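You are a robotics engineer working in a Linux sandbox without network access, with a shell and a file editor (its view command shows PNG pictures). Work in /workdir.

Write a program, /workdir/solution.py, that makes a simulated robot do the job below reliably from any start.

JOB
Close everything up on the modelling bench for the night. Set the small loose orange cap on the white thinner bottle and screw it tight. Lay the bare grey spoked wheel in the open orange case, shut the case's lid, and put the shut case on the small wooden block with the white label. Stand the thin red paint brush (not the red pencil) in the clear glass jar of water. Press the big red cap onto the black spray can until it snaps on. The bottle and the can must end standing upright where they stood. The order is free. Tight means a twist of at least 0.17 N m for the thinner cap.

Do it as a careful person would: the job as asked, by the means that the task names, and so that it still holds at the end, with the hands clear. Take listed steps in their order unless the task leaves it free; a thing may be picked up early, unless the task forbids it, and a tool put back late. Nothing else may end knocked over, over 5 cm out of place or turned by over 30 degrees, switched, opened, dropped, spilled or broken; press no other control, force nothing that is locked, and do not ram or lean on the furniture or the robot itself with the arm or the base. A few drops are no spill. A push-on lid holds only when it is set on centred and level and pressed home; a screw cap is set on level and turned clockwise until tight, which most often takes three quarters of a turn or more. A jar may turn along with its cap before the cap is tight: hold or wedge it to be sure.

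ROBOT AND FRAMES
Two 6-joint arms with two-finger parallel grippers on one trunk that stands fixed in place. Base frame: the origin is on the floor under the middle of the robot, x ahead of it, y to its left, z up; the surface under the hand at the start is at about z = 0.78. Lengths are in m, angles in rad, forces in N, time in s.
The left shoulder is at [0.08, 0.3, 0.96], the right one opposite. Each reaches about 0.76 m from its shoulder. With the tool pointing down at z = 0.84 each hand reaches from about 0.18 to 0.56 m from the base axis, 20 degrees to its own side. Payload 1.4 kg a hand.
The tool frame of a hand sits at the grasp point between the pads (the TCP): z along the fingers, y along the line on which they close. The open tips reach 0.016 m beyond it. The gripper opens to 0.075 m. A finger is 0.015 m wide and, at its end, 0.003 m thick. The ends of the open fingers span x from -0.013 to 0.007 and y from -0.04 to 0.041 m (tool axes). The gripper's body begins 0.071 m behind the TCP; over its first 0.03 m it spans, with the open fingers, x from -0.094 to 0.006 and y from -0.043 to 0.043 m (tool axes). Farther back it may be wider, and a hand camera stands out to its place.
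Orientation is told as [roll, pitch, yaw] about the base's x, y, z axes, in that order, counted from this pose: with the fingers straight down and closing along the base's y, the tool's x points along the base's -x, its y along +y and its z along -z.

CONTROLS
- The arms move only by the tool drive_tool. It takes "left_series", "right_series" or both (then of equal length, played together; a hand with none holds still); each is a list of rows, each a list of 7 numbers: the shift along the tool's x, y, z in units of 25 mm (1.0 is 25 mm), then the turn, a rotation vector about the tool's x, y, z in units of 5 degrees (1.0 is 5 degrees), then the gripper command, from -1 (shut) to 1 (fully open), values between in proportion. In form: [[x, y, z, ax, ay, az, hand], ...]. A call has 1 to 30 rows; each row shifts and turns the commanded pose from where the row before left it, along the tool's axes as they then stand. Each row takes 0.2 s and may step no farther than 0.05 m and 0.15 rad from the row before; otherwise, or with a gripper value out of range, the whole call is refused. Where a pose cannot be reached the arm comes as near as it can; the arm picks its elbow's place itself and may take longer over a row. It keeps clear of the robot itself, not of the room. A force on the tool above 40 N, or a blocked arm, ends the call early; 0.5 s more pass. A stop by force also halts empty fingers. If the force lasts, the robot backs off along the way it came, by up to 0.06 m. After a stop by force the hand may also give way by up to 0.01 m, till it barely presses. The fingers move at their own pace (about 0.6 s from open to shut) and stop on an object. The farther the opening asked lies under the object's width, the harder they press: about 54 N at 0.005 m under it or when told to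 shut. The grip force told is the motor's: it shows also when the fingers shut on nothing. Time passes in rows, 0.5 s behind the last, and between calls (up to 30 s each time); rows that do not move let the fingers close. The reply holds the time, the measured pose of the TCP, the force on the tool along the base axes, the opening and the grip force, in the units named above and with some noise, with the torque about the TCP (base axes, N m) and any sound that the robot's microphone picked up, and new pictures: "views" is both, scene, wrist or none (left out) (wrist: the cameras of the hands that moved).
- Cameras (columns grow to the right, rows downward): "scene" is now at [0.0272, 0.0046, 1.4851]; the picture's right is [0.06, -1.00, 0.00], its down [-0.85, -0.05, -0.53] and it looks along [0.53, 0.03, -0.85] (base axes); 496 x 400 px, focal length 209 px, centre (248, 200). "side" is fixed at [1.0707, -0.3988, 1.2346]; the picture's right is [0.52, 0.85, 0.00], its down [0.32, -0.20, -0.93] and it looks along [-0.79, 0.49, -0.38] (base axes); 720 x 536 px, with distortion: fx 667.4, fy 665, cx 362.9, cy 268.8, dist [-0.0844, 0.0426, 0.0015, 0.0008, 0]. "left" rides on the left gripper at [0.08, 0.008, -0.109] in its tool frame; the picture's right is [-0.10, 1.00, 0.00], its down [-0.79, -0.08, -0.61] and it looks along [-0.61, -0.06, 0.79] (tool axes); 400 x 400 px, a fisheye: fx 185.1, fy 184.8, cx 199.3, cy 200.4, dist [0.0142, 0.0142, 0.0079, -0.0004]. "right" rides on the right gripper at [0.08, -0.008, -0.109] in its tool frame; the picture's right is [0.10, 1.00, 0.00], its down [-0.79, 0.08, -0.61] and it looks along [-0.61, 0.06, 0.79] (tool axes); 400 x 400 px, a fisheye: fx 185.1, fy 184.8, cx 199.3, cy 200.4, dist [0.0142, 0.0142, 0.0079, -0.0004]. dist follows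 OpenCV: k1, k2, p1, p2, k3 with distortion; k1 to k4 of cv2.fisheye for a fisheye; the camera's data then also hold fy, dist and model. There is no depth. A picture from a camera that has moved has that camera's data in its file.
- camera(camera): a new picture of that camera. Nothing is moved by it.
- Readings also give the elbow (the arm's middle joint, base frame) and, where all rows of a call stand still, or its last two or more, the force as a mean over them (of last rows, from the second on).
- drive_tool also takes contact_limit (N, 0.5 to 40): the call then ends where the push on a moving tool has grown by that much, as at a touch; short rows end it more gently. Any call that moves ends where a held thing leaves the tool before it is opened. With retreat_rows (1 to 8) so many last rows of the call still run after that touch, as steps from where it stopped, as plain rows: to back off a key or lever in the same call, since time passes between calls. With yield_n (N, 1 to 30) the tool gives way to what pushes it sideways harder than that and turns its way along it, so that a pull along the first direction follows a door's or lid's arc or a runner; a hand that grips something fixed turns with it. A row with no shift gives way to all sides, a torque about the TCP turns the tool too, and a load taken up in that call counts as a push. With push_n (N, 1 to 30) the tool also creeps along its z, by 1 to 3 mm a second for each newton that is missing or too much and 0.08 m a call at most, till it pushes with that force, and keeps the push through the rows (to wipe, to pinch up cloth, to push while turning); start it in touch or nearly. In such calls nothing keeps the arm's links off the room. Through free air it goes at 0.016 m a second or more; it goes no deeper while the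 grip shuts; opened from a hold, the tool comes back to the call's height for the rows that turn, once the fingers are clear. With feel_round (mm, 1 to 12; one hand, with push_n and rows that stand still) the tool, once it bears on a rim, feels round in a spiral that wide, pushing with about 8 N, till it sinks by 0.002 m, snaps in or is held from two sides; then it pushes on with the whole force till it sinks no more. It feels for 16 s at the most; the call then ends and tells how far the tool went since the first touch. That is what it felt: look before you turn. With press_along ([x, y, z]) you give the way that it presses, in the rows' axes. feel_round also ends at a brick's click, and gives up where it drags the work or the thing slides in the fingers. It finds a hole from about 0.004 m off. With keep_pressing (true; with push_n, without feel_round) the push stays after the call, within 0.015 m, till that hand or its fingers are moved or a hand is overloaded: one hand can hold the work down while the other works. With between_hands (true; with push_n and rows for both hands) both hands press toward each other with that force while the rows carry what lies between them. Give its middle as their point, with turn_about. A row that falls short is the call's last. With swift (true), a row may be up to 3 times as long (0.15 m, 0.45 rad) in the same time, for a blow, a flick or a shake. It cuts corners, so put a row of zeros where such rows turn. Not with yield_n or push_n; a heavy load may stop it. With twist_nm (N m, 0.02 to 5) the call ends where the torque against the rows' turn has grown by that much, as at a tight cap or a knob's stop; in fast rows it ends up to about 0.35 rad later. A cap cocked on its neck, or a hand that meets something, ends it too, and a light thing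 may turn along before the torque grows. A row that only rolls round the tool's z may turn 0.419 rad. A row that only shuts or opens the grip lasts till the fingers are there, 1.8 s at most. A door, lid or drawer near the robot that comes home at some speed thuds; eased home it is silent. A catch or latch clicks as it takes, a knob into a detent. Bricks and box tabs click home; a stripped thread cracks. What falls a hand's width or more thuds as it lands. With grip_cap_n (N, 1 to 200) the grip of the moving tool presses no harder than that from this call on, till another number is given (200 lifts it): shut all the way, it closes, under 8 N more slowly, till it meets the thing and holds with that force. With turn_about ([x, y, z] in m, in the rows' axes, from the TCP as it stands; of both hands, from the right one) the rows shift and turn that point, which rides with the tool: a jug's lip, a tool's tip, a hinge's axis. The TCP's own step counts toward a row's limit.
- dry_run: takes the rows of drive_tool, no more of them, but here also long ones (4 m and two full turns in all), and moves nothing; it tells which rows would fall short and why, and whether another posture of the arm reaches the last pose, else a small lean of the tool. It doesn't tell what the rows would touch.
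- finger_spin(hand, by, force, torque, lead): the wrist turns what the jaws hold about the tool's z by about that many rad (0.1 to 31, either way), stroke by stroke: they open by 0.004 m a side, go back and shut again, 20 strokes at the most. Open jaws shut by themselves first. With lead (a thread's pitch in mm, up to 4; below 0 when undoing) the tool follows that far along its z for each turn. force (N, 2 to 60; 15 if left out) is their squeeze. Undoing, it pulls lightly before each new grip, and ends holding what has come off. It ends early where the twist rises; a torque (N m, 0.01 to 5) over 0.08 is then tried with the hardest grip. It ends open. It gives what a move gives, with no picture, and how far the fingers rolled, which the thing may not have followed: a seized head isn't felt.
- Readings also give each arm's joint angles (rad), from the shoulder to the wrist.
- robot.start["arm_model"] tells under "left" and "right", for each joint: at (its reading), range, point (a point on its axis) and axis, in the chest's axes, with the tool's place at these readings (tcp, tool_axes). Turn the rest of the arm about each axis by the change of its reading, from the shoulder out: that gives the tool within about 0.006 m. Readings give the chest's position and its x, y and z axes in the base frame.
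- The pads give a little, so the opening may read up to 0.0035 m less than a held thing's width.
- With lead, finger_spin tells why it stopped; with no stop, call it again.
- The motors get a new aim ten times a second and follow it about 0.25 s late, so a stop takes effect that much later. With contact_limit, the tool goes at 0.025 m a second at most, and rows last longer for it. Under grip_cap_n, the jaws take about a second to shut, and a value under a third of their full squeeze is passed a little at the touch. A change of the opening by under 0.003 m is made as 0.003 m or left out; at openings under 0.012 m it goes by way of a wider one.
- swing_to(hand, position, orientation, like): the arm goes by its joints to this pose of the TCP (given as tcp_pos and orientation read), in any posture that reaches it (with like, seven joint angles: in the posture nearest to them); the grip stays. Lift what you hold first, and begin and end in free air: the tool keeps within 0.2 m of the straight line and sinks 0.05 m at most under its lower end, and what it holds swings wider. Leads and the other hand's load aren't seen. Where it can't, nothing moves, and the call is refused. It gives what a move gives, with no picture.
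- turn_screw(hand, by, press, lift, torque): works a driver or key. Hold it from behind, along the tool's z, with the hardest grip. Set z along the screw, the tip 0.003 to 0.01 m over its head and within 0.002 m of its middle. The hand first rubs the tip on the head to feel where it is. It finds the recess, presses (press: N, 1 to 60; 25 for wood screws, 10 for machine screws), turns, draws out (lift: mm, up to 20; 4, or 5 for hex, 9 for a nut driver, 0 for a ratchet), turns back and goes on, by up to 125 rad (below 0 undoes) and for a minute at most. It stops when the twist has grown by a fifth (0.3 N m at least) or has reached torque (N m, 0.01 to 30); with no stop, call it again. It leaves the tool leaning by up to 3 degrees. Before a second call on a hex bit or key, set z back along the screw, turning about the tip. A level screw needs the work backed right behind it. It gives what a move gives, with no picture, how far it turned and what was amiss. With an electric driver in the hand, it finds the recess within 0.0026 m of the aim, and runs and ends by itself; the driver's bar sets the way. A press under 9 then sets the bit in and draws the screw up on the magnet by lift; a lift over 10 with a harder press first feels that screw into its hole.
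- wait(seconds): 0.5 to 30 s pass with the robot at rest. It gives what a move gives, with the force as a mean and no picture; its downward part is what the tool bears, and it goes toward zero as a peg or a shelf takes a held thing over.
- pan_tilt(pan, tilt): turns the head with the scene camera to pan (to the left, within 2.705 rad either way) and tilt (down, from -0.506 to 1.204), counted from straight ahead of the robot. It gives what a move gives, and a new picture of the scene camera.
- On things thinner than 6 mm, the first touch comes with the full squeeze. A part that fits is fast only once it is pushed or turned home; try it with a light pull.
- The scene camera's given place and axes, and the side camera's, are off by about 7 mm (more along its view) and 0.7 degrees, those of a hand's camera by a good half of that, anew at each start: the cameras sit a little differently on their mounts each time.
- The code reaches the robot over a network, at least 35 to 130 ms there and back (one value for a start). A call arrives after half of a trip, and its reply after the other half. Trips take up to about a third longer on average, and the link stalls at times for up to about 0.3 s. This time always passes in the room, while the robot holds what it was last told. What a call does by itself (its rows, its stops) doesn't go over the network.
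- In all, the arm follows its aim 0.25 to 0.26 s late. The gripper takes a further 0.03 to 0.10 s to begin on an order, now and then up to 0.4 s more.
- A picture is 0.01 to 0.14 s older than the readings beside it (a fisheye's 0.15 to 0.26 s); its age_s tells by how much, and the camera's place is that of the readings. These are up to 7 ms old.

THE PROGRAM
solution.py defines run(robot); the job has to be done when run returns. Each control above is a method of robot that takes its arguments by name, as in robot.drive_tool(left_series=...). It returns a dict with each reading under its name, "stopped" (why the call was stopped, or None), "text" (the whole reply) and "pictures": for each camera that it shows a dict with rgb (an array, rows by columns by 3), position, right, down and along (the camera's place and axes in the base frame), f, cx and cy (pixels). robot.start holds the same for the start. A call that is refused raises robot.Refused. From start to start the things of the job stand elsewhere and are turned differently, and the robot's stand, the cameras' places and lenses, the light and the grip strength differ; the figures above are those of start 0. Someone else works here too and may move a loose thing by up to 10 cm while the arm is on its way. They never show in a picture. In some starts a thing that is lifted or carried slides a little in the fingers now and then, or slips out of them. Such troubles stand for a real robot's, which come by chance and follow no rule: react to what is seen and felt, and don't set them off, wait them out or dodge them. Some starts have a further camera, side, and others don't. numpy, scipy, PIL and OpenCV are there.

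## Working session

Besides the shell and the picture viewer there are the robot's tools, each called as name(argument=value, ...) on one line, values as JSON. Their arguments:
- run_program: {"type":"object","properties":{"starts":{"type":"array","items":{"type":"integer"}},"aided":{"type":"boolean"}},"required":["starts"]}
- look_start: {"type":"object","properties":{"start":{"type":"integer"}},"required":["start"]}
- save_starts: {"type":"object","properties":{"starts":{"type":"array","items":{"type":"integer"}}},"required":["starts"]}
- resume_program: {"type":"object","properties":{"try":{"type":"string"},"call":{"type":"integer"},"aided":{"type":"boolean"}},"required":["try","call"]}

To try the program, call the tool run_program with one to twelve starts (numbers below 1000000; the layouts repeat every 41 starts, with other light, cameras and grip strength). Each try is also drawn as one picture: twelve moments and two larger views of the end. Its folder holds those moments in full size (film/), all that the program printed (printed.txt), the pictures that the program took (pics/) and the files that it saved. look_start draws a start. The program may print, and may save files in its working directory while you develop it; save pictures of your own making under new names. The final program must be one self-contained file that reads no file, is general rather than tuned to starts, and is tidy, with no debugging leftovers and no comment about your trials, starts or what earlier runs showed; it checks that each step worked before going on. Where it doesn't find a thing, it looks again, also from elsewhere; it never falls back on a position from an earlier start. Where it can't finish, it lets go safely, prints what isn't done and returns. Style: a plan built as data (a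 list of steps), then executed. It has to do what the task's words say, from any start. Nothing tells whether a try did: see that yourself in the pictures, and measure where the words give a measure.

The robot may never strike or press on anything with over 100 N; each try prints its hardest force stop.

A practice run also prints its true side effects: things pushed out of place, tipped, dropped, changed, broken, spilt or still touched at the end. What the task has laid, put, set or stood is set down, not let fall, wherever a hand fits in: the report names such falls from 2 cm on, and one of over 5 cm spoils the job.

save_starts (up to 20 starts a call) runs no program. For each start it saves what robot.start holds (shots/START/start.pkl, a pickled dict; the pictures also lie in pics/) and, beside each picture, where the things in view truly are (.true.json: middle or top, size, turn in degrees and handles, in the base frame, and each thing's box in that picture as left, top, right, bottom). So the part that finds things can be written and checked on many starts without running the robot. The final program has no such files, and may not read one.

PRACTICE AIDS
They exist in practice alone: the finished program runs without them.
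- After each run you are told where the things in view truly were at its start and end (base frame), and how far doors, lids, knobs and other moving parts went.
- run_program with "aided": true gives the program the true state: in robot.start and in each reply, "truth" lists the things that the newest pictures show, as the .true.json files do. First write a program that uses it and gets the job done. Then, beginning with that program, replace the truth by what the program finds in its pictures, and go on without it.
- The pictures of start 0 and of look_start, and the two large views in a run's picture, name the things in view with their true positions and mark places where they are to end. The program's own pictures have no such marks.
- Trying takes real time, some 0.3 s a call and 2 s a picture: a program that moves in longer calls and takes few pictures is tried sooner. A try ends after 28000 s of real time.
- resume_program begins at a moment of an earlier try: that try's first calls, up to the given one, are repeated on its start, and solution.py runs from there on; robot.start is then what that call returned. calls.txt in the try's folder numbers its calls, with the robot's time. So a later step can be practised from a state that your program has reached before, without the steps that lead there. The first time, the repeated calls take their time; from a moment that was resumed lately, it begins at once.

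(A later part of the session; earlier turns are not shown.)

```bash
cd /workdir && cat src/c_u_sight.py src/f_plan.py dev/harness.py
```

```text
# ---------------------------------------------------------------- fitting shapes to pictures

OPPONENTS = np.array([[1 / 3, 2, 0], [1 / 3, -2, 1.2], [1 / 3, 0, -1.2]], np.float32)     # brightness, red-green, green-blue


def hidden(eye, points, things):
    """Whether any of the things, given as (parts, pose), lies between the eye and each point."""
    result = np.zeros(len(points), bool)
    rays = unit(points - eye)
    for parts, T in things:
        local_eye, local = (eye - T[:3, 3]) @ T[:3, :3], (points - T[:3, 3]) @ T[:3, :3]
        for part in parts:
            low, high = part.points.min(0), part.points.max(0)
            miss = np.linalg.norm(np.cross(rays, apply(T, (low + high)[None] / 2) - eye), axis=-1)
            near = ~result & (miss < np.linalg.norm(high - low) / 2)
            if part.colour != "olive" and near.any():
                result[near] = part.hides(local_eye, local[near])
    return result


def edge_marks(parts, T, view, others, reach):
    """Marks on the edges that a view should show: their places, the way across them (one pixel long), their weights,
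    and how much the picture looks like that edge at each pixel along that way."""
    eye, steps, marks = (view.eye - T[:3, 3]) @ T[:3, :3], np.arange(-reach - 4, reach + 5), []
    for part in parts:
        place, along, first, second = part.edges
        facing = [((eye - place) * normal).sum(1) > 0 for normal in (first, second)]
        shown = np.flatnonzero((facing[0] != facing[1]) | facing[0] & ((first * second).sum(1) < 0.7))
        rim, ray = (facing[0] != facing[1])[shown], place[shown] - eye
        pixel = np.linalg.norm(ray, axis=1, keepdims=True) / view.focal[0]
        across = np.cross(along[shown], unit(ray))
        weight = np.linalg.norm(across, axis=1) / pixel[:, 0]
        across = pixel * unit(across) * np.sign((across * (first + second)[shown]).sum(1))[:, None] @ T[:3, :3].T
        place = apply(T, place[shown])
        pixels = view.project(place[:, None] + steps[:, None] * across[:, None])
        free = view.sees(pixels)
        seen = free[:, reach + 2:reach + 7].all(1) & ~hidden(view.eye, place, [(parts, T), *others])
        if not seen.any():
            continue
        place, across, weight, rim, pixels, free = (a[seen] for a in (place, across, weight, rim, pixels, free))
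        line = view.sample(view.smooth, pixels)
        change, ratio = (np.linalg.norm((tones[:, 5:-3] - tones[:, 3:-5]) @ OPPONENTS, axis=-1) for tones in (line, np.log(line + 4)))
        peak, ratio = (cv2.dilate(values, np.ones((1, 5), np.uint8)) for values in (change, ratio))
        likeness = (change / (peak + 1e-6)) ** 2 * ratio ** 2 / (ratio ** 2 + 0.1 ** 2)
        rim &= ~hidden(view.eye, view.eye + 2 * (place + 2 * across - view.eye), [(parts, T)])
        if part.colour in view.colours:
            colour = cv2.blur(view.sample(view.colours[part.colour], pixels), (3, 1))
            inner, outer = colour[:, 2:-6], colour[:, 6:-2]
            likeness *= np.where(rim[:, None], 0.35 + 0.25 * inner + 0.4 * ramp(inner - outer, 0, 0.5) - 0.3 * ramp(outer - inner, 0, 0.5), 0.35 + 0.35 * inner)
        valid = free[:, 5:-3] & free[:, 3:-5]
        likeness = np.where(valid, likeness, 0.2)
        marks.append((place, across, np.minimum(weight, 4) * np.where(rim, 1, 0.5), likeness))
    return marks


def near(A, B):
    distance, angle = gap(A, B)
    return distance < 0.015 and angle < 0.15


def moved(T, step):
    """A pose shifted and turned about its own origin, along the base's axes."""
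    return frame(T[:3, 3] + step[:3], rot(step[3:]) @ T[:3, :3])


class Fit:
    """The pose near a guess at which a shape's edges lie best on those of some pictures.
    The guess may be off by freedom @ (some numbers of about one)."""

    def __init__(self, parts, guess, freedom, views, others=()):
        self.T, self.support, self.length = guess, 0.0, 0.0
        nearest = min(np.linalg.norm(view.eye - guess[:3, 3]) for view in views)
        reach = int(np.clip(2.5 * np.abs(freedom[:3]).max() * 185 / nearest, 6, 30))
        amounts = np.zeros(freedom.shape[1])
        for stage, reach in enumerate((reach, 6, 5)):
            marks = [mark for view in views for mark in edge_marks(parts, self.T, view, others, reach)]
            if not marks:
                return
            place, across, weight, likeness = map(np.concatenate, zip(*marks))
            slopes = np.c_[across, np.cross(place - self.T[:3, 3], across)] @ freedom / (across ** 2).sum(1)[:, None]
            self.length = weight.sum()
            weight = weight / self.length * min(self.length / 5, 40)
            step = self.search(slopes, weight, likeness) if stage == 0 else np.zeros_like(amounts)
            offsets = np.arange(-reach, reach + 1)
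            for width in (2.0, 1.5, 1.2, 1.0, 1.0):
                nearness = np.exp(-0.5 * ((offsets - (slopes @ step)[:, None]) / width) ** 2)
                pull = likeness ** 2 * nearness
                aims, trust = pull @ offsets / (pull.sum(1) + 1e-9), 4 * weight * pull.sum(1) / (pull.sum(1) + 0.25)
                step = np.linalg.solve((slopes.T * trust) @ slopes + np.eye(len(step)), slopes.T @ (trust * aims) - amounts)
            amounts = amounts + step
            self.T = moved(guess, freedom @ amounts)
        self.support = np.average((likeness * np.sqrt(nearness)).max(1), weights=weight)

    @property
    def worth(self):
        return self.support * min(self.length / 60, 1)

    @staticmethod
    def search(slopes, weight, likeness):
        """The best of many random steps."""
        chance = np.random.default_rng(0)
        reach, every = likeness.shape[1] // 2, slice(None, None, len(weight) // 400 + 1)
        table = np.pad(cv2.GaussianBlur(likeness[every].astype(np.float32), (7, 1), 1.2), ((0, 0), (1, 1)), constant_values=0.1)
        steps = 1.1 * chance.normal(size=(1200, slopes.shape[1]))
        for spread in (0.25, 0.1, None):
            columns = np.clip((steps @ slopes[every].T).round().astype(int) + reach + 1, 0, 2 * reach + 2)
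            scores = 60 * table[np.arange(len(table)), columns] @ weight[every] / weight[every].sum() - 0.5 * (steps ** 2).sum(1)
            best = steps[np.argsort(-scores)[:12]]
            if spread:
                steps = np.vstack([best, np.repeat(best, 30, axis=0) + spread * chance.normal(size=(360, slopes.shape[1]))])
        return best[0]


def fit_standing(thing, T, views, others, shift=0.008):
    """Fit a thing that stands level. A lean comes from the camera's error, and is taken out so that the top stays."""
    def level(T, height):
        yaw = np.arctan2(T[1, 0], T[0, 0])
        return frame(T[:3, 3] + height * (T[:3, 2] - UP), spin(2, yaw))

    guess, rise = level(T, 0), 0.0018
    if abs(guess[2, 3] - BENCH) < 0.008:
        guess[2, 3], rise = BENCH, 0.0018 if thing.name == "jar" else 0.001
    fit = Fit(thing.looks, guess, np.diag([shift, shift, rise, 0.01, 0.01, 0 if thing.round else 0.08]), views, others)
    fit.T = level(fit.T, thing.points[:, 2].max())
    if thing.name == "brush" and len(views) > 1:
        girths = red_girths(fit.T, views, others)
        fit.support += min(np.interp(girths.min(), [0.2, 0.45], [-0.25, 0.1]), np.interp(girths[0], [1.25, 1.55], [0.1, -0.25]))
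    return fit


def red_girths(T, views, others):
    """How much red lies across each quarter of a handle. A brush is red all along and tapers, a pencil is thick to its end."""
    points = apply(T, np.array([(x, y, 2.5) for x in range(-72, 52, 4) for y in range(-15, 16)]) / 1000).reshape(31, 31, 3)
    sums, total = 1e-3, 1e-3
    for view in views:
        pixels, ray = view.project(points), (view.eye - T[:3, 3]) @ T[:3, :3]
        tones = view.sample(view.smooth, pixels) + 1
        red = np.log(tones[..., 0] / tones[..., 1])
        girth = (red[:, 6:-6] - np.median(np.c_[red[:, :6], red[:, -6:]], axis=1, keepdims=True)).sum(1) * ray[2] / np.hypot(*ray[1:])
        weight = (view.sees(pixels).all(1) & ~hidden(view.eye, points[:, 15], others)) / (ray @ ray) ** 2
        sums, total = sums + weight * girth, total + weight
    return np.array([np.median(part) for part in np.array_split(sums / total, 4)])


# ---------------------------------------------------------------- finding things

CELL = 0.003
AREA = np.array([[0.17, -0.49], [0.82, 0.55]])


class Overlay:
    """What some pictures show together at any height over a part of the bench, past the things that are known."""

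    def __init__(self, views, known, middle=None, reach=0.0):
        area = AREA if middle is None else middle[:2] + np.array([[-1], [1]]) * (reach + 0.05)
        self.views, self.known, self.maps, self.free = views, known, {}, [view.free.copy() for view in views]
        for view, free in zip(views, self.free):
            for thing in known:
                for part in thing.bulk:
                    outline = cv2.convexHull(view.project(apply(thing.T, part.points)).round().astype(np.int32))
                    cv2.fillConvexPoly(free, outline, 0)
                    cv2.polylines(free, [outline], True, 0, 3)
        self.grid = np.stack(np.meshgrid(*[np.arange(a, b, CELL) for a, b in area.T], [BENCH], indexing="ij"), -1)[:, :, 0]

    def layer(self, height):
        """The mean of each colour, and of the squared slopes of the brightness, over the views."""
        if height not in self.maps:
            points, sums, total = self.grid + UP * height, 0, 0
            for view, free in zip(self.views, self.free):
                pixels = view.project(points)
                weight = (view.sample(free, pixels, cv2.INTER_NEAREST) / (((points - view.eye) ** 2).sum(-1) + 0.04)).astype(np.float32)
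                grey = np.log(view.sample(view.smooth, pixels).sum(-1) + 10)
                dx, dy = np.gradient(grey)
                size = dx * dx + dy * dy + 0.03 ** 2
                layers = [view.sample(image, pixels) for image in view.colours.values()] + [(dx * dx - dy * dy) / size, 2 * dx * dy / size]
                sums, total = sums + np.array(layers) * weight, total + weight
            self.maps[height] = dict(zip([*self.views[0].colours, "xx", "xy"], sums / (total + 0.5)))
        return self.maps[height]

    def response(self, thing, yaw):
        """How well a thing fits at each place: edges along its outline, and its colour inside but not around it."""
        half = int((max(np.linalg.norm(part.points[:, :2], axis=1).max() for part in thing.bulk) + 0.016) / CELL)
        x, y = np.mgrid[-half:half + 1, -half:half + 1] * CELL
        score = 0
        for height in np.array(thing.levels) / 1000:
            gaps = np.array([part.distance(np.stack([x, y, 0 * x + height], -1) @ spin(2, yaw)) for part in thing.bulk])
            whole, around = ramp(gaps.min(0), 0.002, -0.001), (gaps.min(0) > 0.004) & (gaps.min(0) < 0.015)
            dx, dy = np.gradient(cv2.GaussianBlur(whole, (0, 0), 0.7))
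            size = (dx * dx + dy * dy).sum()
            kernels = {"xx": (dx * dx - dy * dy) / size, "xy": 2 * dx * dy / size} if thing.name != "brush" else {}
            for colour in {part.colour for part in thing.bulk}:
                inside = ramp(gaps[[part.colour == colour for part in thing.bulk]].min(0), 0.002, -0.001)
                kernels[colour] = (inside - 0.8 * around * inside.sum() / around.sum()) / whole.sum()
            score = score + sum(cv2.filter2D(self.layer(height)[key], -1, kernel, borderType=cv2.BORDER_CONSTANT)
                                for key, kernel in kernels.items())
        return score / len(thing.levels)

    def find(self, thing, others):
        """The best fit of a thing on the bench, from the likeliest places and from where it was."""
        yaws = np.radians([0] if thing.round else np.arange(0, 360, 4 if thing.name == "brush" else 10))
        scores = np.array([self.response(thing, yaw) for yaw in yaws])
        for other in self.known:
            scores[:, other.distance(self.grid + UP * 0.01) < 0] -= 1
        guesses, left = [], scores.copy()
        for _ in range(12 if thing.name == "brush" else 5):
            k, i, j = np.unravel_index(left.argmax(), left.shape)
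            guesses.append(frame(self.grid[i, j], spin(2, yaws[k])))
            left[:, max(i - 12, 0):i + 13, max(j - 12, 0):j + 13] -= 0.02
            left[np.abs(wrap(yaws - yaws[k])) < 0.4, max(i - 6, 0):i + 7, max(j - 6, 0):j + 7] = -9

        def merit(fit):
            i, j = np.clip(((fit.T[:2, 3] - self.grid[0, 0, :2]) / CELL).round().astype(int), 1, np.array(scores.shape[1:]) - 2)
            turn = np.abs(wrap(yaws - np.arctan2(fit.T[1, 0], fit.T[0, 0])))
            stayed = thing.T is not None and near(fit.T, thing.T)
            return scores[turn <= turn.min() + 0.08, i - 1:i + 2, j - 1:j + 2].max() + fit.worth + 0.06 * stayed

        return max((fit_standing(thing, T, self.views, others, 0.006) for T in guesses + [thing.T] * (thing.T is not None)), key=merit)


# ---------------------------------------------------------------- the plan

def placed(name):
    return lambda things: things[name].base is not None


def fast(name):
    return lambda things: things[name].fast


def thinner_closed(things):
    return things["orange cap"].fast and things["bottle"].home is None


# What is to be done, by which action, the things that must be known for it, what must be so before it, and what is so after it.
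Step = collections.namedtuple("Step", "what action things needs done")

PLAN = [
    Step("set the orange cap on the bottle", set_thinner_cap, ("orange cap", "bottle"), None, placed("orange cap")),
    Step("lay the wheel in the case", lay_wheel, ("wheel", "case"), None, placed("wheel")),
    Step("shut the case", shut_case, ("case",), placed("wheel"), fast("wheel")),
    Step("put the case on the block", put_case, ("case", "block"), fast("wheel"), placed("case")),
    Step("screw the orange cap tight", screw_thinner_cap, ("bottle",), placed("orange cap"), thinner_closed),
    Step("press the red cap onto the can", cap_can, ("red cap", "can"), None, fast("red cap")),
    Step("stand the brush in the jar", stand_brush, ("jar",), None, fast("brush")),
]
ATTEMPTS = 5


def withdraw(rig, hand):
    """Move the hand a little way off whatever it is at, upward or back along the fingers, wherever there is most room."""
    poses = [shifted(hand.pose @ frame([0, 0, -back]), UP * rise) for rise, back in ((0.05, 0), (0.04, 0.03), (0.02, 0.04), (0.02, 0))]
    goals = [q for q in hand.joints_for(np.array(poses)) if hand.arm.slack(q) > 0] + [hand.raised(hand.read_joints, 0.08)]
    ways = np.linspace(hand.read_joints, goals, 5)[1:]
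    room = np.minimum(rig.clearances(hand, ways, hand.width, hand.cargo, floor=BENCH - 0.03), 0.01).sum((0, 2))
    rig.drive({hand: hand.paced([goals[np.argmax(room - 0.001 * np.arange(len(goals)))]], 0.012)}, free=True)


def put_back(rig, hand):
    """Set the held thing down where it lay, or on a free spot near there. With no other way, the arm goes back as it came."""
    thing = hand.load
    poses, costs = spots_around(rig, hand.source[:3, 3])
    carry = Carry(thing, [], hand.held_width + 0.015, lambda: column(np.concatenate([hand.source[None], poses]), 0.03),
                  costs=np.r_[0, costs + 0.5], width=hand.held_width)
    carry.hand = hand
    try:
        _, carry.way = carry.best_goal(rig, hand, inverse(hand.hold))
        if carry.way is None:
            raise NoWay("no place for the " + thing.name)
        rig.travel(hand, carry.tool(carry.goal(-1)))
    except NoWay:
        carry.way = 0
        rig.drive({hand: hand.paced([hand.read_joints, *hand.trail[::-1]])})
    carry.set_down(rig)
    release(rig, hand, carry.opening, 0.03)


def clear_hands(rig):
    """After trouble: put down what is held, let go, and take both hands out of the way."""
    for _ in range(4):
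        for hand in rig.hands[::-1]:
            with contextlib.suppress(Trouble, rig.robot.Refused):
                if hand.load or not hand.parked:
                    rig.stay(hand, 2)
                    if not hand.load:
                        rig.grip(hand, max(hand.opening, hand.width + 0.015))
                    withdraw(rig, hand)
                    if hand.load:
                        put_back(rig, hand)
                    rig.park(hand)


def run(robot):
    rig, attempts = Rig(robot), collections.Counter()
    try:
        rig.take_stock(rig.survey())
    except (Trouble, robot.Refused) as trouble:
        print("Nothing is done, as the bench cannot be looked over:", trouble)
        return
    rig.front = min([0.45] + [thing.place[0] for thing in rig.things.values() if thing.T is not None])
    while True:
        open_steps = [step for step in PLAN if not step.done(rig.things)]
        ready = [step for step in open_steps if attempts[step] < ATTEMPTS and (not step.needs or step.needs(rig.things))]
        if not ready:
            break
        step = min(ready, key=lambda step: attempts[step] // 2)
        attempts[step] += 1
        try:
            log('=====', step.what)
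            check(not any(hand.load for hand in rig.hands), "the hands are not free")
            for name in step.things:
                check(rig.things[name].T is not None, "the %s is not to be seen" % name)
            step.action(rig)
            for hand in rig.hands:
                rig.park(hand)
        except (Trouble, robot.Refused) as trouble:
            print("Trouble in the step to %s: %s" % (step.what, trouble))
            log('TROUBLE', trouble)
            clear_hands(rig)
            with contextlib.suppress(Trouble, robot.Refused):
                rig.take_stock(rig.tour())
    for step in open_steps:
        print("Not done:", step.what)


# ================================================================ DEV HARNESS
import pickle, time, os, re, sys
np.set_printoptions(precision=2, suppress=True, linewidth=200)
LOGF = None; ROBOT = None
def log(*a, **k):
    print(*a, file=LOGF, flush=True, **k)
class Proxy:
    def __init__(s, robot):
        global LOGF, ROBOT
        LOGF = open('log.txt', 'w'); ROBOT = s
        s.r = robot; s.start = robot.start; s.Refused = robot.Refused; s.n = s.stocks = 0; s.truth = {}; s.last = robot.start
        s.note(robot.start); s.pk = open('calls.pkl', 'wb'); s.tag = ''
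        pickle.dump(('start', {}, robot.start, ''), s.pk)
    def note(s, r):
        for t in r.get('truth', []) or []: s.truth[t['name']] = t
    def __getattr__(s, name):
        f = getattr(s.r, name)
        def call(**k):
            s.n += 1
            r = f(**k); s.note(r)
            hs = [h for h in HANDS if h + '_series' in k or k.get('hand') == h]
            txt = ' '.join('%s n%d p%s F%s w%.1f g%.0f' % (h[0], len(k.get(h + '_series', [])), np.round(np.array(r[h + '_tcp_pos']) * 1e3).astype(int), np.round(r.get(h + '_mean force', r[h + '_force'])).astype(int), r[h + '_width'] * 1e3, r[h + '_finger_force']) for h in hs)
            extra = ' '.join(str(b)[:90] for a, b in r.items() if 'reach' in a or a == 'heard')
            log('  #%d t%.0f %s' % (s.n, r.get('t', 0), name if name != 'drive_tool' else ''), txt, 'STOP ' + re.sub(r'stopped in | hand|the commanded pose is now the measured one', '', str(r['stopped'])) if r.get('stopped') else '', extra, 'pic' * bool(r.get('pictures')))
            pickle.dump((name, k, r, s.tag), s.pk); s.pk.flush()
            if s.n > 560: raise RuntimeError('too many calls')
            return r
        return call
NAMES = {'bottle': 'thinner bottle', 'orange cap': 'thinner cap', 'can': 'spray can', 'red cap': 'lid', 'wheel': 'grey spoked wheel', 'case': 'orange parts case', 'block': 'wooden display base', 'jar': 'rinsing jar', 'brush': 'red paint brush'}
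def err(t):
    d = ROBOT.truth.get(NAMES[t.name])
    if t.T is None: return '%s NONE' % t.name
    if d is None: return '%s at %s' % (t.name, (t.place * 1e3).round().astype(int))
    mid = {'case': 0.024, 'jar': 0.078, 'brush': 0.005}.get(t.name, t.points[:, 2].max()) / 2
    e = (t.place + mid * t.T[:3, 2] - d['centre']) * 1e3
    yaw = '' if t.round else ' yaw%.0f' % np.degrees(wrap(np.arctan2(t.T[1, 0], t.T[0, 0]) - np.radians(d['yaw'])))
    return '%s e%s%s tilt%.0f/%s' % (t.name, e.round().astype(int), yaw, np.degrees(np.arccos(min(t.T[2, 2], 1))), d.get('tilt'))
FITS = []
_fit = Fit.__init__
def fit_init(self, *a, **k):
    _fit(self, *a, **k); FITS.append(self)
Fit.__init__ = fit_init
def state(rig):
    return dict(things={n: (t.T, t.base.name if t.base else None) for n, t in rig.things.items()}, lid=rig.things['lid'].angle,
                hands=[(h.load.name, h.hold, h.first_hold) if h.load else None for h in rig.hands])
def logged(name):
    f = getattr(Rig, name)
    def g(rig, a, view):
        t = a.load if name == 'follow_load' else a
        FITS.clear(); before = t.T; st = state(rig)
        pickle.dump(('follow', dict(thing=t.name, n=ROBOT.n, side=view.hand.side), st, name), ROBOT.pk)
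        try:
            return f(rig, a, view)
        finally:
            log('      =', 'held' * (name != 'follow'), err(t), 'sup', *['%.2f/%d' % (x.support, x.length) for x in FITS[:1] + sorted(FITS[1:], key=lambda x: -x.support)[:1]], 'moved %.0f' % (gap(before, t.T)[0] * 1e3) if gap(before, t.T)[0] > 0.006 else '')
    setattr(Rig, name, g)
logged('follow'); logged('follow_load')
_stock, _survey, _run = Rig.take_stock, Rig.survey, run
def take_stock(rig, views):
    pickle.dump(('follow', dict(thing='STOCK', n=ROBOT.n, side='scene', count=len(views)), state(rig), 'stock'), ROBOT.pk)
    t0 = time.process_time(); _stock(rig, views)
    log('STOCK %d views %.0fs' % (len(views), time.process_time() - t0), *[re.sub(r' tilt0/0| +', ' ', err(t)) + 'ON' * bool(t.base) + '(%.2f)' % WORTH.get(t.name, 0) for t in rig.things.values() if t.looks], 'lid open' * bool(rig.things['lid'].angle), sep='|')
    ROBOT.stocks += 1
    if ROBOT.stocks > 4: raise RuntimeError('too many troubles')
_locate = Rig.locate; WORTH = {}
def locate(rig, thing, last, views):
    fit = _locate(rig, thing, last, views); WORTH[thing.name] = fit.worth / thing.plain; return fit
Rig.locate = locate
def survey(rig):
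    ROBOT.tag = 'survey'; v = _survey(rig); ROBOT.tag = ''
    pickle.dump(dict({h.side: (h.zero, h.base, h.mount, h.balance) for h in rig.hands}, head=rig.head_mount, head_balance=rig.head_balance), open('cal.pkl', 'wb'))
    return v
Rig.take_stock, Rig.survey = take_stock, survey
def run(robot):
    try:
        _run(Proxy(robot))
    except Exception:
        import traceback; log('CRASH', traceback.format_exc()[-900:]); print('crash')
    log('END cpu %.0f' % time.process_time())
```

```bash
cd /workdir && cat src/d_hand.py
```

```text
# ---------------------------------------------------------------- the hands

OPEN = 0.075
PLAY = np.radians([0.25, 0.55, 0.35, 0.22, 0.25, 0.25])     # by which friction makes each joint trail
CAMERA_BALLS = np.array([(0.083, 0, -0.113, 0.021), (0.05, 0, -0.117, 0.013), (0.025, 0, -0.119, 0.013), (0, 0, -0.12, 0.013)])
STIFFNESS = np.array([80, 80, 80, 10, 10, 10])     # of the joints, in N m per rad
DROOP = np.radians([0, 0.15, 0, 0, 0, 0])
DETOURS = sorted((np.array([x, y, z, 0, 0, yaw]) for x in (0, -0.04, 0.04, -0.08) for y in (0, -0.04, 0.04, -0.08, 0.08)
                  for z in (0, 0.03, 0.06, 0.1, 0.14) for yaw in (0, -0.6, 0.6, np.pi)), key=lambda detour: np.abs(detour) @ [1, 1, 4, 0, 0, 0.05])


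class Trouble(Exception):
    """A step did not go as planned."""


class NoWay(Trouble):
    """The arm has no room or no reach for something."""


def check(holds, complaint):
    if not holds:
        raise Trouble(complaint)


@functools.cache
def gripper_points(width, spacing=0.006):
    """Points on the edges of the gripper, the fingers first."""
    points = []
    for part in gripper_parts(width)[2:]:
        for a, b in ((0, 4), (1, 5), (2, 6), (3, 7), (0, 2), (1, 3)):
            points.append(np.linspace(part[a], part[b], int(np.linalg.norm(part[a] - part[b]) / spacing / 1.5) + 2)[:-1])
    for part in gripper_parts(width)[:2]:
        points.append(box_edges((part[-1] - part[0]) / 2, 0.02) + part.mean(0))
    return np.unique(np.concatenate(points).round(5), axis=0)


class Hand:
    """One arm with its gripper. Joint angles are as the robot reads them, poses are as they truly are."""

    def __init__(self, robot, side):
        self.robot, self.side = robot, side
        self.sign = 1 if side == "left" else -1
        self.arm = Arm(robot.start, side)
        self.zero, self.base, self.mount = np.zeros(6), np.zeros(3), np.eye(4)
        self.read(robot.start)
        self.rest = self.aim = self.read_joints
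        self.parking = self.arm.solve(frame([0.25, 0.58 * self.sign, 1.02], pointing(self.sign, 0.2)))
        self.shunned = []                                        # postures in which the arm was stopped
        self.opening = OPEN
        self.balance = np.ones(3)
        self.load, self.trail = None, []                         # what it holds, and the postures that it has come through since

    def take(self, thing, middle):
        """Note that the fingers hold a thing, whose origin lies so far along their line from their middle."""
        self.load, self.source, self.held_width = thing, thing.T, self.width
        self.hold = inverse(self.pose) @ thing.T
        self.hold[1, 3] = middle
        self.first_hold, self.trail = self.hold, []

    @property
    def cargo(self):
        """Points of the held thing, in the tool's frame."""
        return apply(self.hold, self.load.outline) if self.load else None

    def read(self, reply):
        R = Rotation.from_euler("xyz", reply[self.side + "_orientation"]).as_matrix() @ pointing(0)
        self.read_pose = frame(reply[self.side + "_tcp_pos"], R)
        self.read_joints = self.arm.solve(self.read_pose)
        self.width = reply[self.side + "_width"]
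        self.force = np.array(reply.get(self.side + "_mean force", reply[self.side + "_force"]))
        self.torque = np.array(reply[self.side + "_torque"])

    @property
    def pose(self):
        return self.pose_at(self.read_joints)

    def pose_at(self, q):
        return shifted(self.arm.forward(q + self.zero), self.base)

    def joints_for(self, T):
        return self.arm.solve(shifted(T, -self.base)) - self.zero

    def slack(self, T):
        return self.arm.slack(self.joints_for(T))

    def raised(self, q, by):
        """A posture with the shoulder and the elbow turned up."""
        return np.clip(q + by * np.array([0, -1, -0.5, 0.5, 0, 0]), self.arm.limits[:, 0] + 0.1, self.arm.limits[:, 1] - 0.1)

    @property
    def parked(self):
        return np.abs(self.read_joints - self.parking).max() < 0.1

    def balls(self, q):
        """The tool's pose, and the middles and radii of balls that fill the arm and the camera."""
        T, links = self.arm.links(q + self.zero)
        middles = [links[..., k, :] * (1 - s) + links[..., k + 1, :] * s for k in (0, 1) for s in np.arange(6) / 6]
        middles = np.concatenate([np.stack(middles, -2), links[..., 2:, :], apply(T, CAMERA_BALLS[:, :3])], -2)
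        return shifted(T, self.base), middles + self.base, np.r_[[0.04] * 12, 0.047, 0.042, 0.038, CAMERA_BALLS[:, 3]]

    def body(self, q, width, load=None):
        """Middles and radii of balls for the whole arm: its gripper and the points of a load are balls of no size."""
        T, middles, radii = self.balls(q)
        points = np.concatenate([gripper_points(round(width, 3))] + ([] if load is None else [load]))
        return np.concatenate([middles, apply(T, points)], -2), np.r_[radii, np.zeros(len(points))]

    def distance(self, points, q, width):
        """How far points are from this arm in a posture."""
        T, middles, radii = self.balls(q)
        squares = (points ** 2).sum(-1)[..., None] - 2 * points @ middles.T + (middles ** 2).sum(-1)
        room = (np.sqrt(np.abs(squares)) - radii).min(-1)
        local = (points - T[:3, 3]) @ T[:3, :3]
        near = np.linalg.norm(local - [-0.04, 0, -0.06], axis=-1) < 0.2
        if near.any():
            room[near] = np.min([room[near]] + [Convex(part).distance(local[near]) for part in gripper_parts(width)], 0)
        return room

    def leading(self, path):
        """Aims that take the joints along a path: ahead of them by their play."""
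        lead, aims = self.aim + DROOP - self.read_joints, []
        for step, q in zip(np.diff([self.read_joints, *path], axis=0), path):
            lead = np.clip(lead + 2 * step, -PLAY, PLAY)
            aims.append(q + lead - DROOP)
        return aims

    def give(self, q, force, point):
        """By how much the aim must lie beyond a posture for a point of the tool to exert a force."""
        places = apply(self.arm.forward(np.vstack([q, q + 1e-5 * np.eye(6)])), point[None])[:, 0]
        return (places[1:] - places[0]) @ force / 1e-5 / STIFFNESS

    def nudging(self, goal):
        """An aim that pushes the joints that are off their goal and leaves the others slack."""
        lead, miss = self.aim + DROOP - self.read_joints, goal - self.read_joints
        pushed = goal + np.sign(miss) * np.clip(np.sign(miss) * lead, 0.75 * PLAY, 2.5 * PLAY)
        eased = self.read_joints + lead - np.clip(0.6 * lead, -0.6 * PLAY, 0.6 * PLAY)
        return np.where(np.abs(miss) > np.radians(0.08), pushed, eased) - DROOP

    def rows(self, aims):
        """Rows for drive_tool that lead the command through these aims."""
        T = self.arm.forward([self.aim, *aims])
        self.aim = aims[-1]
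        D = inverse(T[:-1]) @ T[1:]
        return np.c_[D[:, :3, 3] / 0.025, rotvec(D[:, :3, :3]) / np.radians(5), np.full(len(D), 2 * self.opening / OPEN - 1)].round(6)

    def paced(self, corners, stride=0.035):
        """A path through joint angles, cut into steps that one row can make."""
        path = [self.read_joints]
        for q in corners:
            T = self.arm.forward(np.linspace(path[-1], q, 11))
            need = max(max(d / stride, a / (3.2 * stride)) for d, a in map(gap, T, T[1:]))
            path += list(np.linspace(path[-1], q, int(10 * need) + 2)[1:])
        return np.array(path[1:])

    def straight(self, T, stride=0.012):
        """The path of the joints for a straight move of the tool."""
        distance, angle = gap(self.pose, T)
        path = self.joints_for(between(self.pose, T, int(max(distance, angle / 5) / stride) + 1))
        if self.arm.slack(path).min() < -0.06:
            raise NoWay("the %s arm does not reach there" % self.side)
        return np.clip(path, *self.arm.limits.T)


class Rig:
    """The robot with what it knows of the bench."""

    def __init__(self, robot):
        self.robot = robot
        self.hands = [Hand(robot, side) for side in HANDS]
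        self.things = job_things()
        self.head_mount, self.head_balance = np.eye(4), np.ones(3)
        self.heard, self.last_seen = "", {}
        self.front = None                                        # how near to the robot the bench is known to come
        self.chance = np.random.default_rng(0)

    def other(self, hand):
        return self.hands[hand is self.hands[0]]

    def note(self, reply):
        self.heard += str(reply.get("heard", ""))
        for hand in self.hands:
            hand.read(reply)
            if hand.load:
                hand.load.T = hand.pose @ hand.hold
        return reply

    def check_loads(self):
        for hand in self.hands:
            if hand.load and hand.width < 0.4 * hand.held_width:
                thing, hand.load = hand.load, None
                self.last_seen[thing], thing.T = thing.T, None
                raise Trouble("the %s has slipped out" % thing.name)

    def command(self, aims, rest=0, views="none", expect="torque grew", **options):
        """Lead the hands' commands through their aims together. Any stop but the expected one is trouble."""
        count = max(map(len, aims.values())) + rest
        ways = {hand: np.array([hand.aim, *way] + [way[-1]] * (count - len(way))) for hand, way in aims.items()}
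        poses = [hand.arm.forward(way) for hand, way in ways.items()]
        cuts = np.max([[int(max(d / 0.042, a / 0.135)) + 1 for d, a in map(gap, T, T[1:])] for T in poses], 0)
        series = {hand.side + "_series": hand.rows(np.vstack([np.linspace(a, b, n + 1)[1:] for a, b, n in zip(way, way[1:], cuts)]))
                  for hand, way in ways.items()}
        count = cuts.sum()
        for part in np.array_split(np.arange(count), -(-count // 30)):
            reply = self.note(self.robot.drive_tool(**{k: rows[part].tolist() for k, rows in series.items()}, **options,
                                                    views=views if part[-1] == count - 1 else "none"))
            short = "".join(reply[key] for key in reply if "out of reach" in key)
            if reply["stopped"] or short:
                for hand in aims:
                    hand.aim = hand.read_joints
                if expect in (reply["stopped"] or "") or not reply["stopped"] and "would meet" not in short and part[-1] == count - 1:
                    break
                for hand in aims:
                    hand.shunned += [] if "left the tool" in str(reply["stopped"]) else [hand.read_joints]
                raise Trouble(reply["stopped"] or short)
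            self.check_loads()
        return reply

    def drive(self, paths, free=False, **options):
        """Move hands along paths of their joints. Where they miss, the command has drifted from the aim, or they touch something."""
        moved = {hand: np.abs(path[-1] - hand.read_joints) > 8 * PLAY for hand, path in paths.items()}
        aims = {hand: hand.leading(path) for hand, path in paths.items()}
        reply = self.command(aims, **options)
        for hand, path in paths.items():
            miss = hand.read_joints - path[-1]
            slight = np.clip(miss, -2 * PLAY, 2 * PLAY)
            log('   miss', np.degrees(miss).round(1)) if free and np.abs(miss / PLAY).max() > 4 else None
            if not reply["stopped"]:
                hand.aim = (aims[hand][-1] + miss - slight if free else hand.aim) + 0.4 * moved[hand] * slight
        return reply

    def stay(self, hand, rows, **options):
        return self.command({hand: [hand.aim] * rows}, **options)

    def slide(self, hand, T, stride=0.012, **options):
        return self.drive({hand: hand.straight(T, stride)}, **options)

    def settle(self, hand, T, within=0.0012, tries=4):
        """Nudge the tool until it stands where it should."""
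        for _ in range(tries):
            distance, angle = gap(hand.pose, T)
            if distance < within and angle < 10 * within:
                break
            if distance > 0.006 or angle > 0.04:
                self.slide(hand, T, rest=1)
            else:
                self.command({hand: [hand.nudging(hand.joints_for(T))]}, rest=1)

    def press(self, hand, T, point, before, after, rest=2):
        """Let the force with which a point of the tool pushes down at the pose T change slowly."""
        q = hand.joints_for(T)
        forces = np.linspace(before, after, int(abs(after - before) / 4) + 2)[1:]
        return self.command({hand: [q + hand.give(q, -UP * force, point) for force in forces]}, rest=rest, expect="blocked")

    def grip(self, hand, opening, force=200, **options):
        hand.opening = float(np.clip(opening, 0, OPEN))
        return self.stay(hand, 3, grip_cap_n=force, **options)

    # ------------------------------------------------------------ free ways

    def clearances(self, hand, q, width, load=None, ignore=(), floor=BENCH):
        """How far the arm keeps from a level, the other arm, the trunk and each thing (last axis), for each posture."""
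        middles, radii = hand.body(q, width, load)
        other = self.other(hand)
        as_read = apply(hand.arm.forward(q) @ inverse(hand.pose_at(q)), middles)          # the robot guards its trunk by its readings
        rooms = [middles[..., 2] - floor, other.distance(middles, other.read_joints, other.width) - 0.02,
                 np.where(np.arange(len(radii)) < 9, 1.0, trunk_distance(as_read))]
        rooms += [thing.distance(middles) for thing in self.things.values()
                  if thing.T is not None and thing not in ignore and not (hand.load and hand.load in (thing, thing.base))]
        return np.stack([(room - radii).min(-1) for room in rooms], -1)

    def free(self, hand, way, floor, margin):
        """Whether a way keeps a margin to everything, as far as its ends allow."""
        def room(q):
            return self.clearances(hand, q, max(hand.width, hand.opening), hand.cargo, floor=floor)

        tips = hand.pose_at(way)[:, None, :3, 3]
        needs = [end - 0.003 + 0.15 * np.linalg.norm(tips - tips[k], axis=-1) for k, end in zip((0, -1), room(way[[0, -1]]))]
        need = np.minimum(np.min(needs, 0), margin)
        return all((room(way[k::4]) >= need[k::4]).all() for k in range(min(4, len(way))))

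    def route(self, hand, goal):
        """Corners of a free way in joint space, high over everything that is low."""
        here = hand.read_joints
        ways = [[goal]]
        for by in (0.1, 0.2, 0.35, 0.5, 0.7):
            ways += [[hand.raised((here + goal) / 2, by), goal], [hand.raised(here, by), hand.raised(goal, by), goal]]
        for spread in np.linspace(0.1, 0.6, 120):
            ways.append([hand.raised(q + self.chance.normal(0, spread / 2, 6), spread) for q in (here, goal)] + [goal])
        for corners in ways:
            stops = np.array([here, *corners])
            way = np.vstack([np.linspace(a, b, int(np.abs(b - a).max() / 0.05) + 3) for a, b in zip(stops, stops[1:])])
            if hand.arm.slack(stops[1:]).min() > 0 and self.free(hand, way, BENCH + 0.05, 0.03):
                return corners
        raise NoWay("no free way for the %s arm" % hand.side)

    def travel(self, hand, T):
        goal = hand.joints_for(T)
        if hand.arm.slack(goal) < 0:
            raise NoWay("the %s arm does not reach there" % hand.side)
        corners = hand.load and self.level_route(hand, T) or self.route(hand, goal)
        log('   route', len(corners), 'level' * (len(corners) == 8)) if hand.load else None
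        hand.trail += [hand.read_joints, *corners[:-1]]
        self.drive({hand: hand.paced(corners)}, free=True)

    def level_route(self, hand, T):
        """Postures of a free way that lifts and tilts the tool no more than it must, if there is one."""
        middle = between(hand.pose, T, 2)[0]
        for detour in DETOURS:
            corner = moved(middle, detour)
            way = hand.joints_for(np.array([hand.pose, *between(hand.pose, corner, 12), *between(corner, T, 12)]))
            if hand.arm.slack(way[1:]).min() > 0.01 and np.abs(np.diff(way, axis=0)).max() < 0.3 and self.free(hand, way, BENCH, 0.02):
                return list(way[3::3])
        return None

    def park(self, hand):
        if not hand.parked:
            self.drive({hand: hand.paced(self.route(hand, hand.parking))}, free=True)

    # ------------------------------------------------------------ looking

    def wrist_view(self, hand):
        return View(self.stay(hand, 2, views="wrist")["pictures"][hand.side], hand)

    def blockers(self, thing, hand=None):
        """The shapes that may hide a thing, with their poses."""
        shapes = [(other.looks, other.T) for other in self.things.values() if other is not thing and other.T is not None]
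        if hand:
            other = self.other(hand)
            shapes.append(([Convex(part) for part in gripper_parts(other.width)], other.pose))
        return shapes

    def known(self, thing):
        return [other for other in self.things.values() if other.T is not None and other.looks and thing not in (other, other.base)]

    def look(self, hand, *things):
        """Take a picture and bring the poses of these things up to date. Tells whether all of them showed in it."""
        view = self.wrist_view(hand)
        return all([self.follow_load(hand, view) if thing is hand.load else self.follow(thing, view) for thing in things])

    def follow(self, thing, view):
        others = self.blockers(thing, view.hand)
        fit = fit_standing(thing, thing.T, [view], others)
        if fit.length < 40:
            return False
        if fit.support < 0.8 * thing.plain and not thing.base:
            found = Overlay([view], self.known(thing), thing.place, 0.13).find(thing, others)
            needed = max(0.45, thing.plain * (0.9 if fit.support > 0.45 * thing.plain else 0.65))
            if found.support > max(needed, fit.support + 0.15) and found.length > 0.4 * fit.length:
                fit = found
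        check(fit.support > (0.3 if thing.base else 0.45) * thing.plain, "the %s is not where it was" % thing.name)
        if fit.support > 0.6 * thing.plain and not (thing.faint and near(fit.T, thing.T)):
            thing.T = fit.T
        if thing.base and thing.base.round:
            # A cap shows more plainly than what it is on.
            thing.base.T = frame(np.r_[thing.place[:2], BENCH])
        return True

    def follow_load(self, hand, view):
        """A held thing keeps its first hold, unless the picture clearly shows that it has slid or swung between the pads."""
        thing, guess, axes = hand.load, hand.pose @ hand.first_hold, hand.pose[:3, :3]
        lever = guess[:3, 3] - apply(hand.pose, np.array([[-0.003, 0, 0.01]]))[0]
        others, fits = self.blockers(thing), []
        if hidden(view.eye, apply(guess, thing.outline), others).mean() > 0.5:
            return False
        for shift, swing in ((0.002, 0.025), (0.006, 0.2)):
            turns = axes * [0.015, swing, 0.015]
            freedom = np.block([[axes * [shift, 0.0015, shift], np.cross(turns.T, lever).T], [np.zeros((3, 3)), turns]])
            fits.append(Fit(thing.gripped(hand.width), guess, freedom, [view], others))
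        slid = fits[1].support > fits[0].support + 0.1
        fit = fits[int(slid)]
        if fit.length < 25:
            return False
        check(fit.support > 0.4 * thing.plain, "the %s does not sit right in the fingers" % thing.name)
        thing.T, hand.hold = fit.T, inverse(hand.pose) @ fit.T
        if slid:
            hand.first_hold = hand.hold
        return True

    def seated(self, thing):
        """Whether a thing is on what it is to go on."""
        name, height, play = SEATS[thing.name]
        if thing.T is None or self.things[name].T is None:
            return False
        offset = thing.place - self.things[name].place
        return np.linalg.norm(offset[:2]) < play and abs(offset[2] - height) < 0.008

    def lid_shows(self, T, views):
        """Whether an open lid shows on the case at T."""
        case = self.things["case"]
        fit = Fit(lid_parts(), T @ lid_frame(np.radians(100)), np.diag([0.002] * 3 + [0.06] * 3), views, self.blockers(case))
        log('   open lid %.2f/%d' % (fit.support, fit.length))
        return fit.worth > 0.42

    def locate(self, thing, last, views):
        """The best fit of a thing: on the bench near where it was last, on its seat, or else anywhere."""
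        others, thing.T = self.blockers(thing), last
        fits = []
        if last is not None:
            fits += [Overlay(views, self.known(thing), thing.place, 0.2).find(thing, others), fit_standing(thing, last, views, others)]
            if thing.name in SEATS:
                name, height, _ = SEATS[thing.name]
                places = [np.r_[T[:2, 3], BENCH + height] for T in (last, self.things[name].T) if T is not None]
                fits += [fit_standing(thing, frame(place, last[:3, :3]), views, others) for place in places]
        if not any(fit.worth > 0.8 * thing.plain for fit in fits):
            fits.append(Overlay(views, self.known(thing)).find(thing, others))
        return max(fits, key=lambda fit: fit.worth)

    def take_stock(self, views):
        """Find every thing anew, and what it is on. What has been made fast on a thing goes along with it."""
        case, lid, wheel = (self.things[name] for name in ("case", "lid", "wheel"))
        for thing in self.things.values():
            if thing.T is not None:
                self.last_seen[thing] = thing.T
        sought = [thing for thing in self.things.values() if thing.looks and not thing.fast]
        for thing in sought:
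            thing.T = None
        for again in (False, True):
            for thing in sought:
                if again and thing.T is not None and thing.name not in ("red cap", "case", "can", "orange cap"):
                    continue
                if thing is case:
                    lid.open()
                fit = self.locate(thing, self.last_seen.get(thing), views)
                if thing is case and case in self.last_seen and not self.lid_shows(fit.T, views):
                    lid.shut()
                    fit = self.locate(case, self.last_seen[case], views)
                thing.T = fit.T if fit.worth > 0.75 * thing.plain else None
        for thing in self.things.values():
            if thing.fast and thing.round and thing.T is not None and thing.base.T is not None:
                thing.T = shifted(thing.base.T, UP * SEATS[thing.name][1])
            elif thing in sought and thing.name in SEATS:
                thing.base = self.things[SEATS[thing.name][0]] if self.seated(thing) else None
        if wheel.fast and lid.angle:
            wheel.fast = False
            self.take_stock(views)

    def line_up(self, hand, goal, things, within=0.002):
        """Bring the tool to a pose that depends on where things are, looking at them from there."""
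        self.slide(hand, goal(), 0.008)
        for _ in range(3):
            self.settle(hand, goal(), 0.6 * within)
            self.look(hand, *things)
            distance, angle = gap(hand.pose, goal())
            check(distance < 0.03 and angle < 0.5, "the %s is not where it was" % things[-1].name)
            if distance < within:
                return
        self.settle(hand, goal(), 0.6 * within)
        check(gap(hand.pose, goal())[0] < 0.007, "the %s hand does not get to the %s" % (hand.side, things[-1].name))

    def head_view(self):
        view = View(self.note(self.robot.pan_tilt(pan=0.0, tilt=1.0))["pictures"]["scene"])
        view.T, view.balance = view.told @ self.head_mount, self.head_balance
        return view

    def survey(self):
        """Lift both hands, take pictures from many postures and calibrate the arms on them."""
        for height in (0.94, 1.03):
            paths = {}
            for hand in self.hands:
                poses = frame(np.r_[hand.pose[:2, 3], height], pointing(hand.read_joints[0], np.radians(np.arange(0, 60, 3))))
                paths[hand] = hand.paced([hand.joints_for(poses[np.argmax(hand.slack(poses) > 0.05)])])
            self.drive(paths)
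        views = []
        for x, y, z, *angles in SURVEY:
            yaw, tilt, sway = np.radians(angles)
            reply = self.drive({h: h.paced([h.joints_for(frame([x, y * h.sign, z], pointing(yaw * h.sign, tilt) @ spin(0, sway * h.sign)))])
                                for h in self.hands}, free=True, rest=3, views="wrist")
            views += [View(reply["pictures"][hand.side], hand) for hand in self.hands]
        self.drive({hand: hand.paced([hand.parking]) for hand in self.hands}, free=True)
        views.append(self.head_view())
        self.head_mount, agreed = calibrate(self.hands, views)
        for hand in self.hands:
            own = [view for view in views if view.hand is hand]
            hand.balance[:] = white_balance(own)
            for view in own:
                view.mask_gripper()
        self.head_balance[:] = white_balance(views[-1:])
        return views

    def tour(self):
        """Pictures of the bench from postures about those of the survey, as far as there is room for them."""
        views = []
        for hand in self.hands:
            for x, y, z, *angles in np.array(SURVEY[:1] + SURVEY[3:8]) + self.chance.normal(0, [0.025, 0.025, 0, 10, 3, 3], (6, 6)):
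                yaw, tilt, sway = np.radians(angles)
                T = frame([x, y * hand.sign, z + 0.02], pointing(yaw * hand.sign, tilt + 0.15) @ spin(0, sway * hand.sign))
                if hand.slack(T) > 0.03 and self.clearances(hand, hand.joints_for(T), hand.width, hand.cargo).min() > 0.025:
                    with contextlib.suppress(NoWay):
                        self.travel(hand, T)
                        views.append(self.wrist_view(hand))
            with contextlib.suppress(NoWay):
                self.park(hand)
        return views + [self.head_view()]


# Postures of the left hand for the survey (x, y, z, yaw, tilt, sway); the right hand mirrors them.
SURVEY = [(0.36, 0.32, 1.02, 0, 8, 0), (0.30, 0.45, 1.02, 25, 5, 0), (0.30, 0.30, 1.02, 60, 0, 0),
          (0.30, 0.30, 1.03, 0, 30, 0), (0.45, 0.30, 1.03, 0, 20, -25), (0.50, 0.25, 1.05, -15, 35, 0),
          (0.42, 0.20, 1.04, -45, 25, 0), (0.33, 0.18, 1.02, -90, 0, -10), (0.27, 0.20, 1.00, -20, 0, 0)]
```

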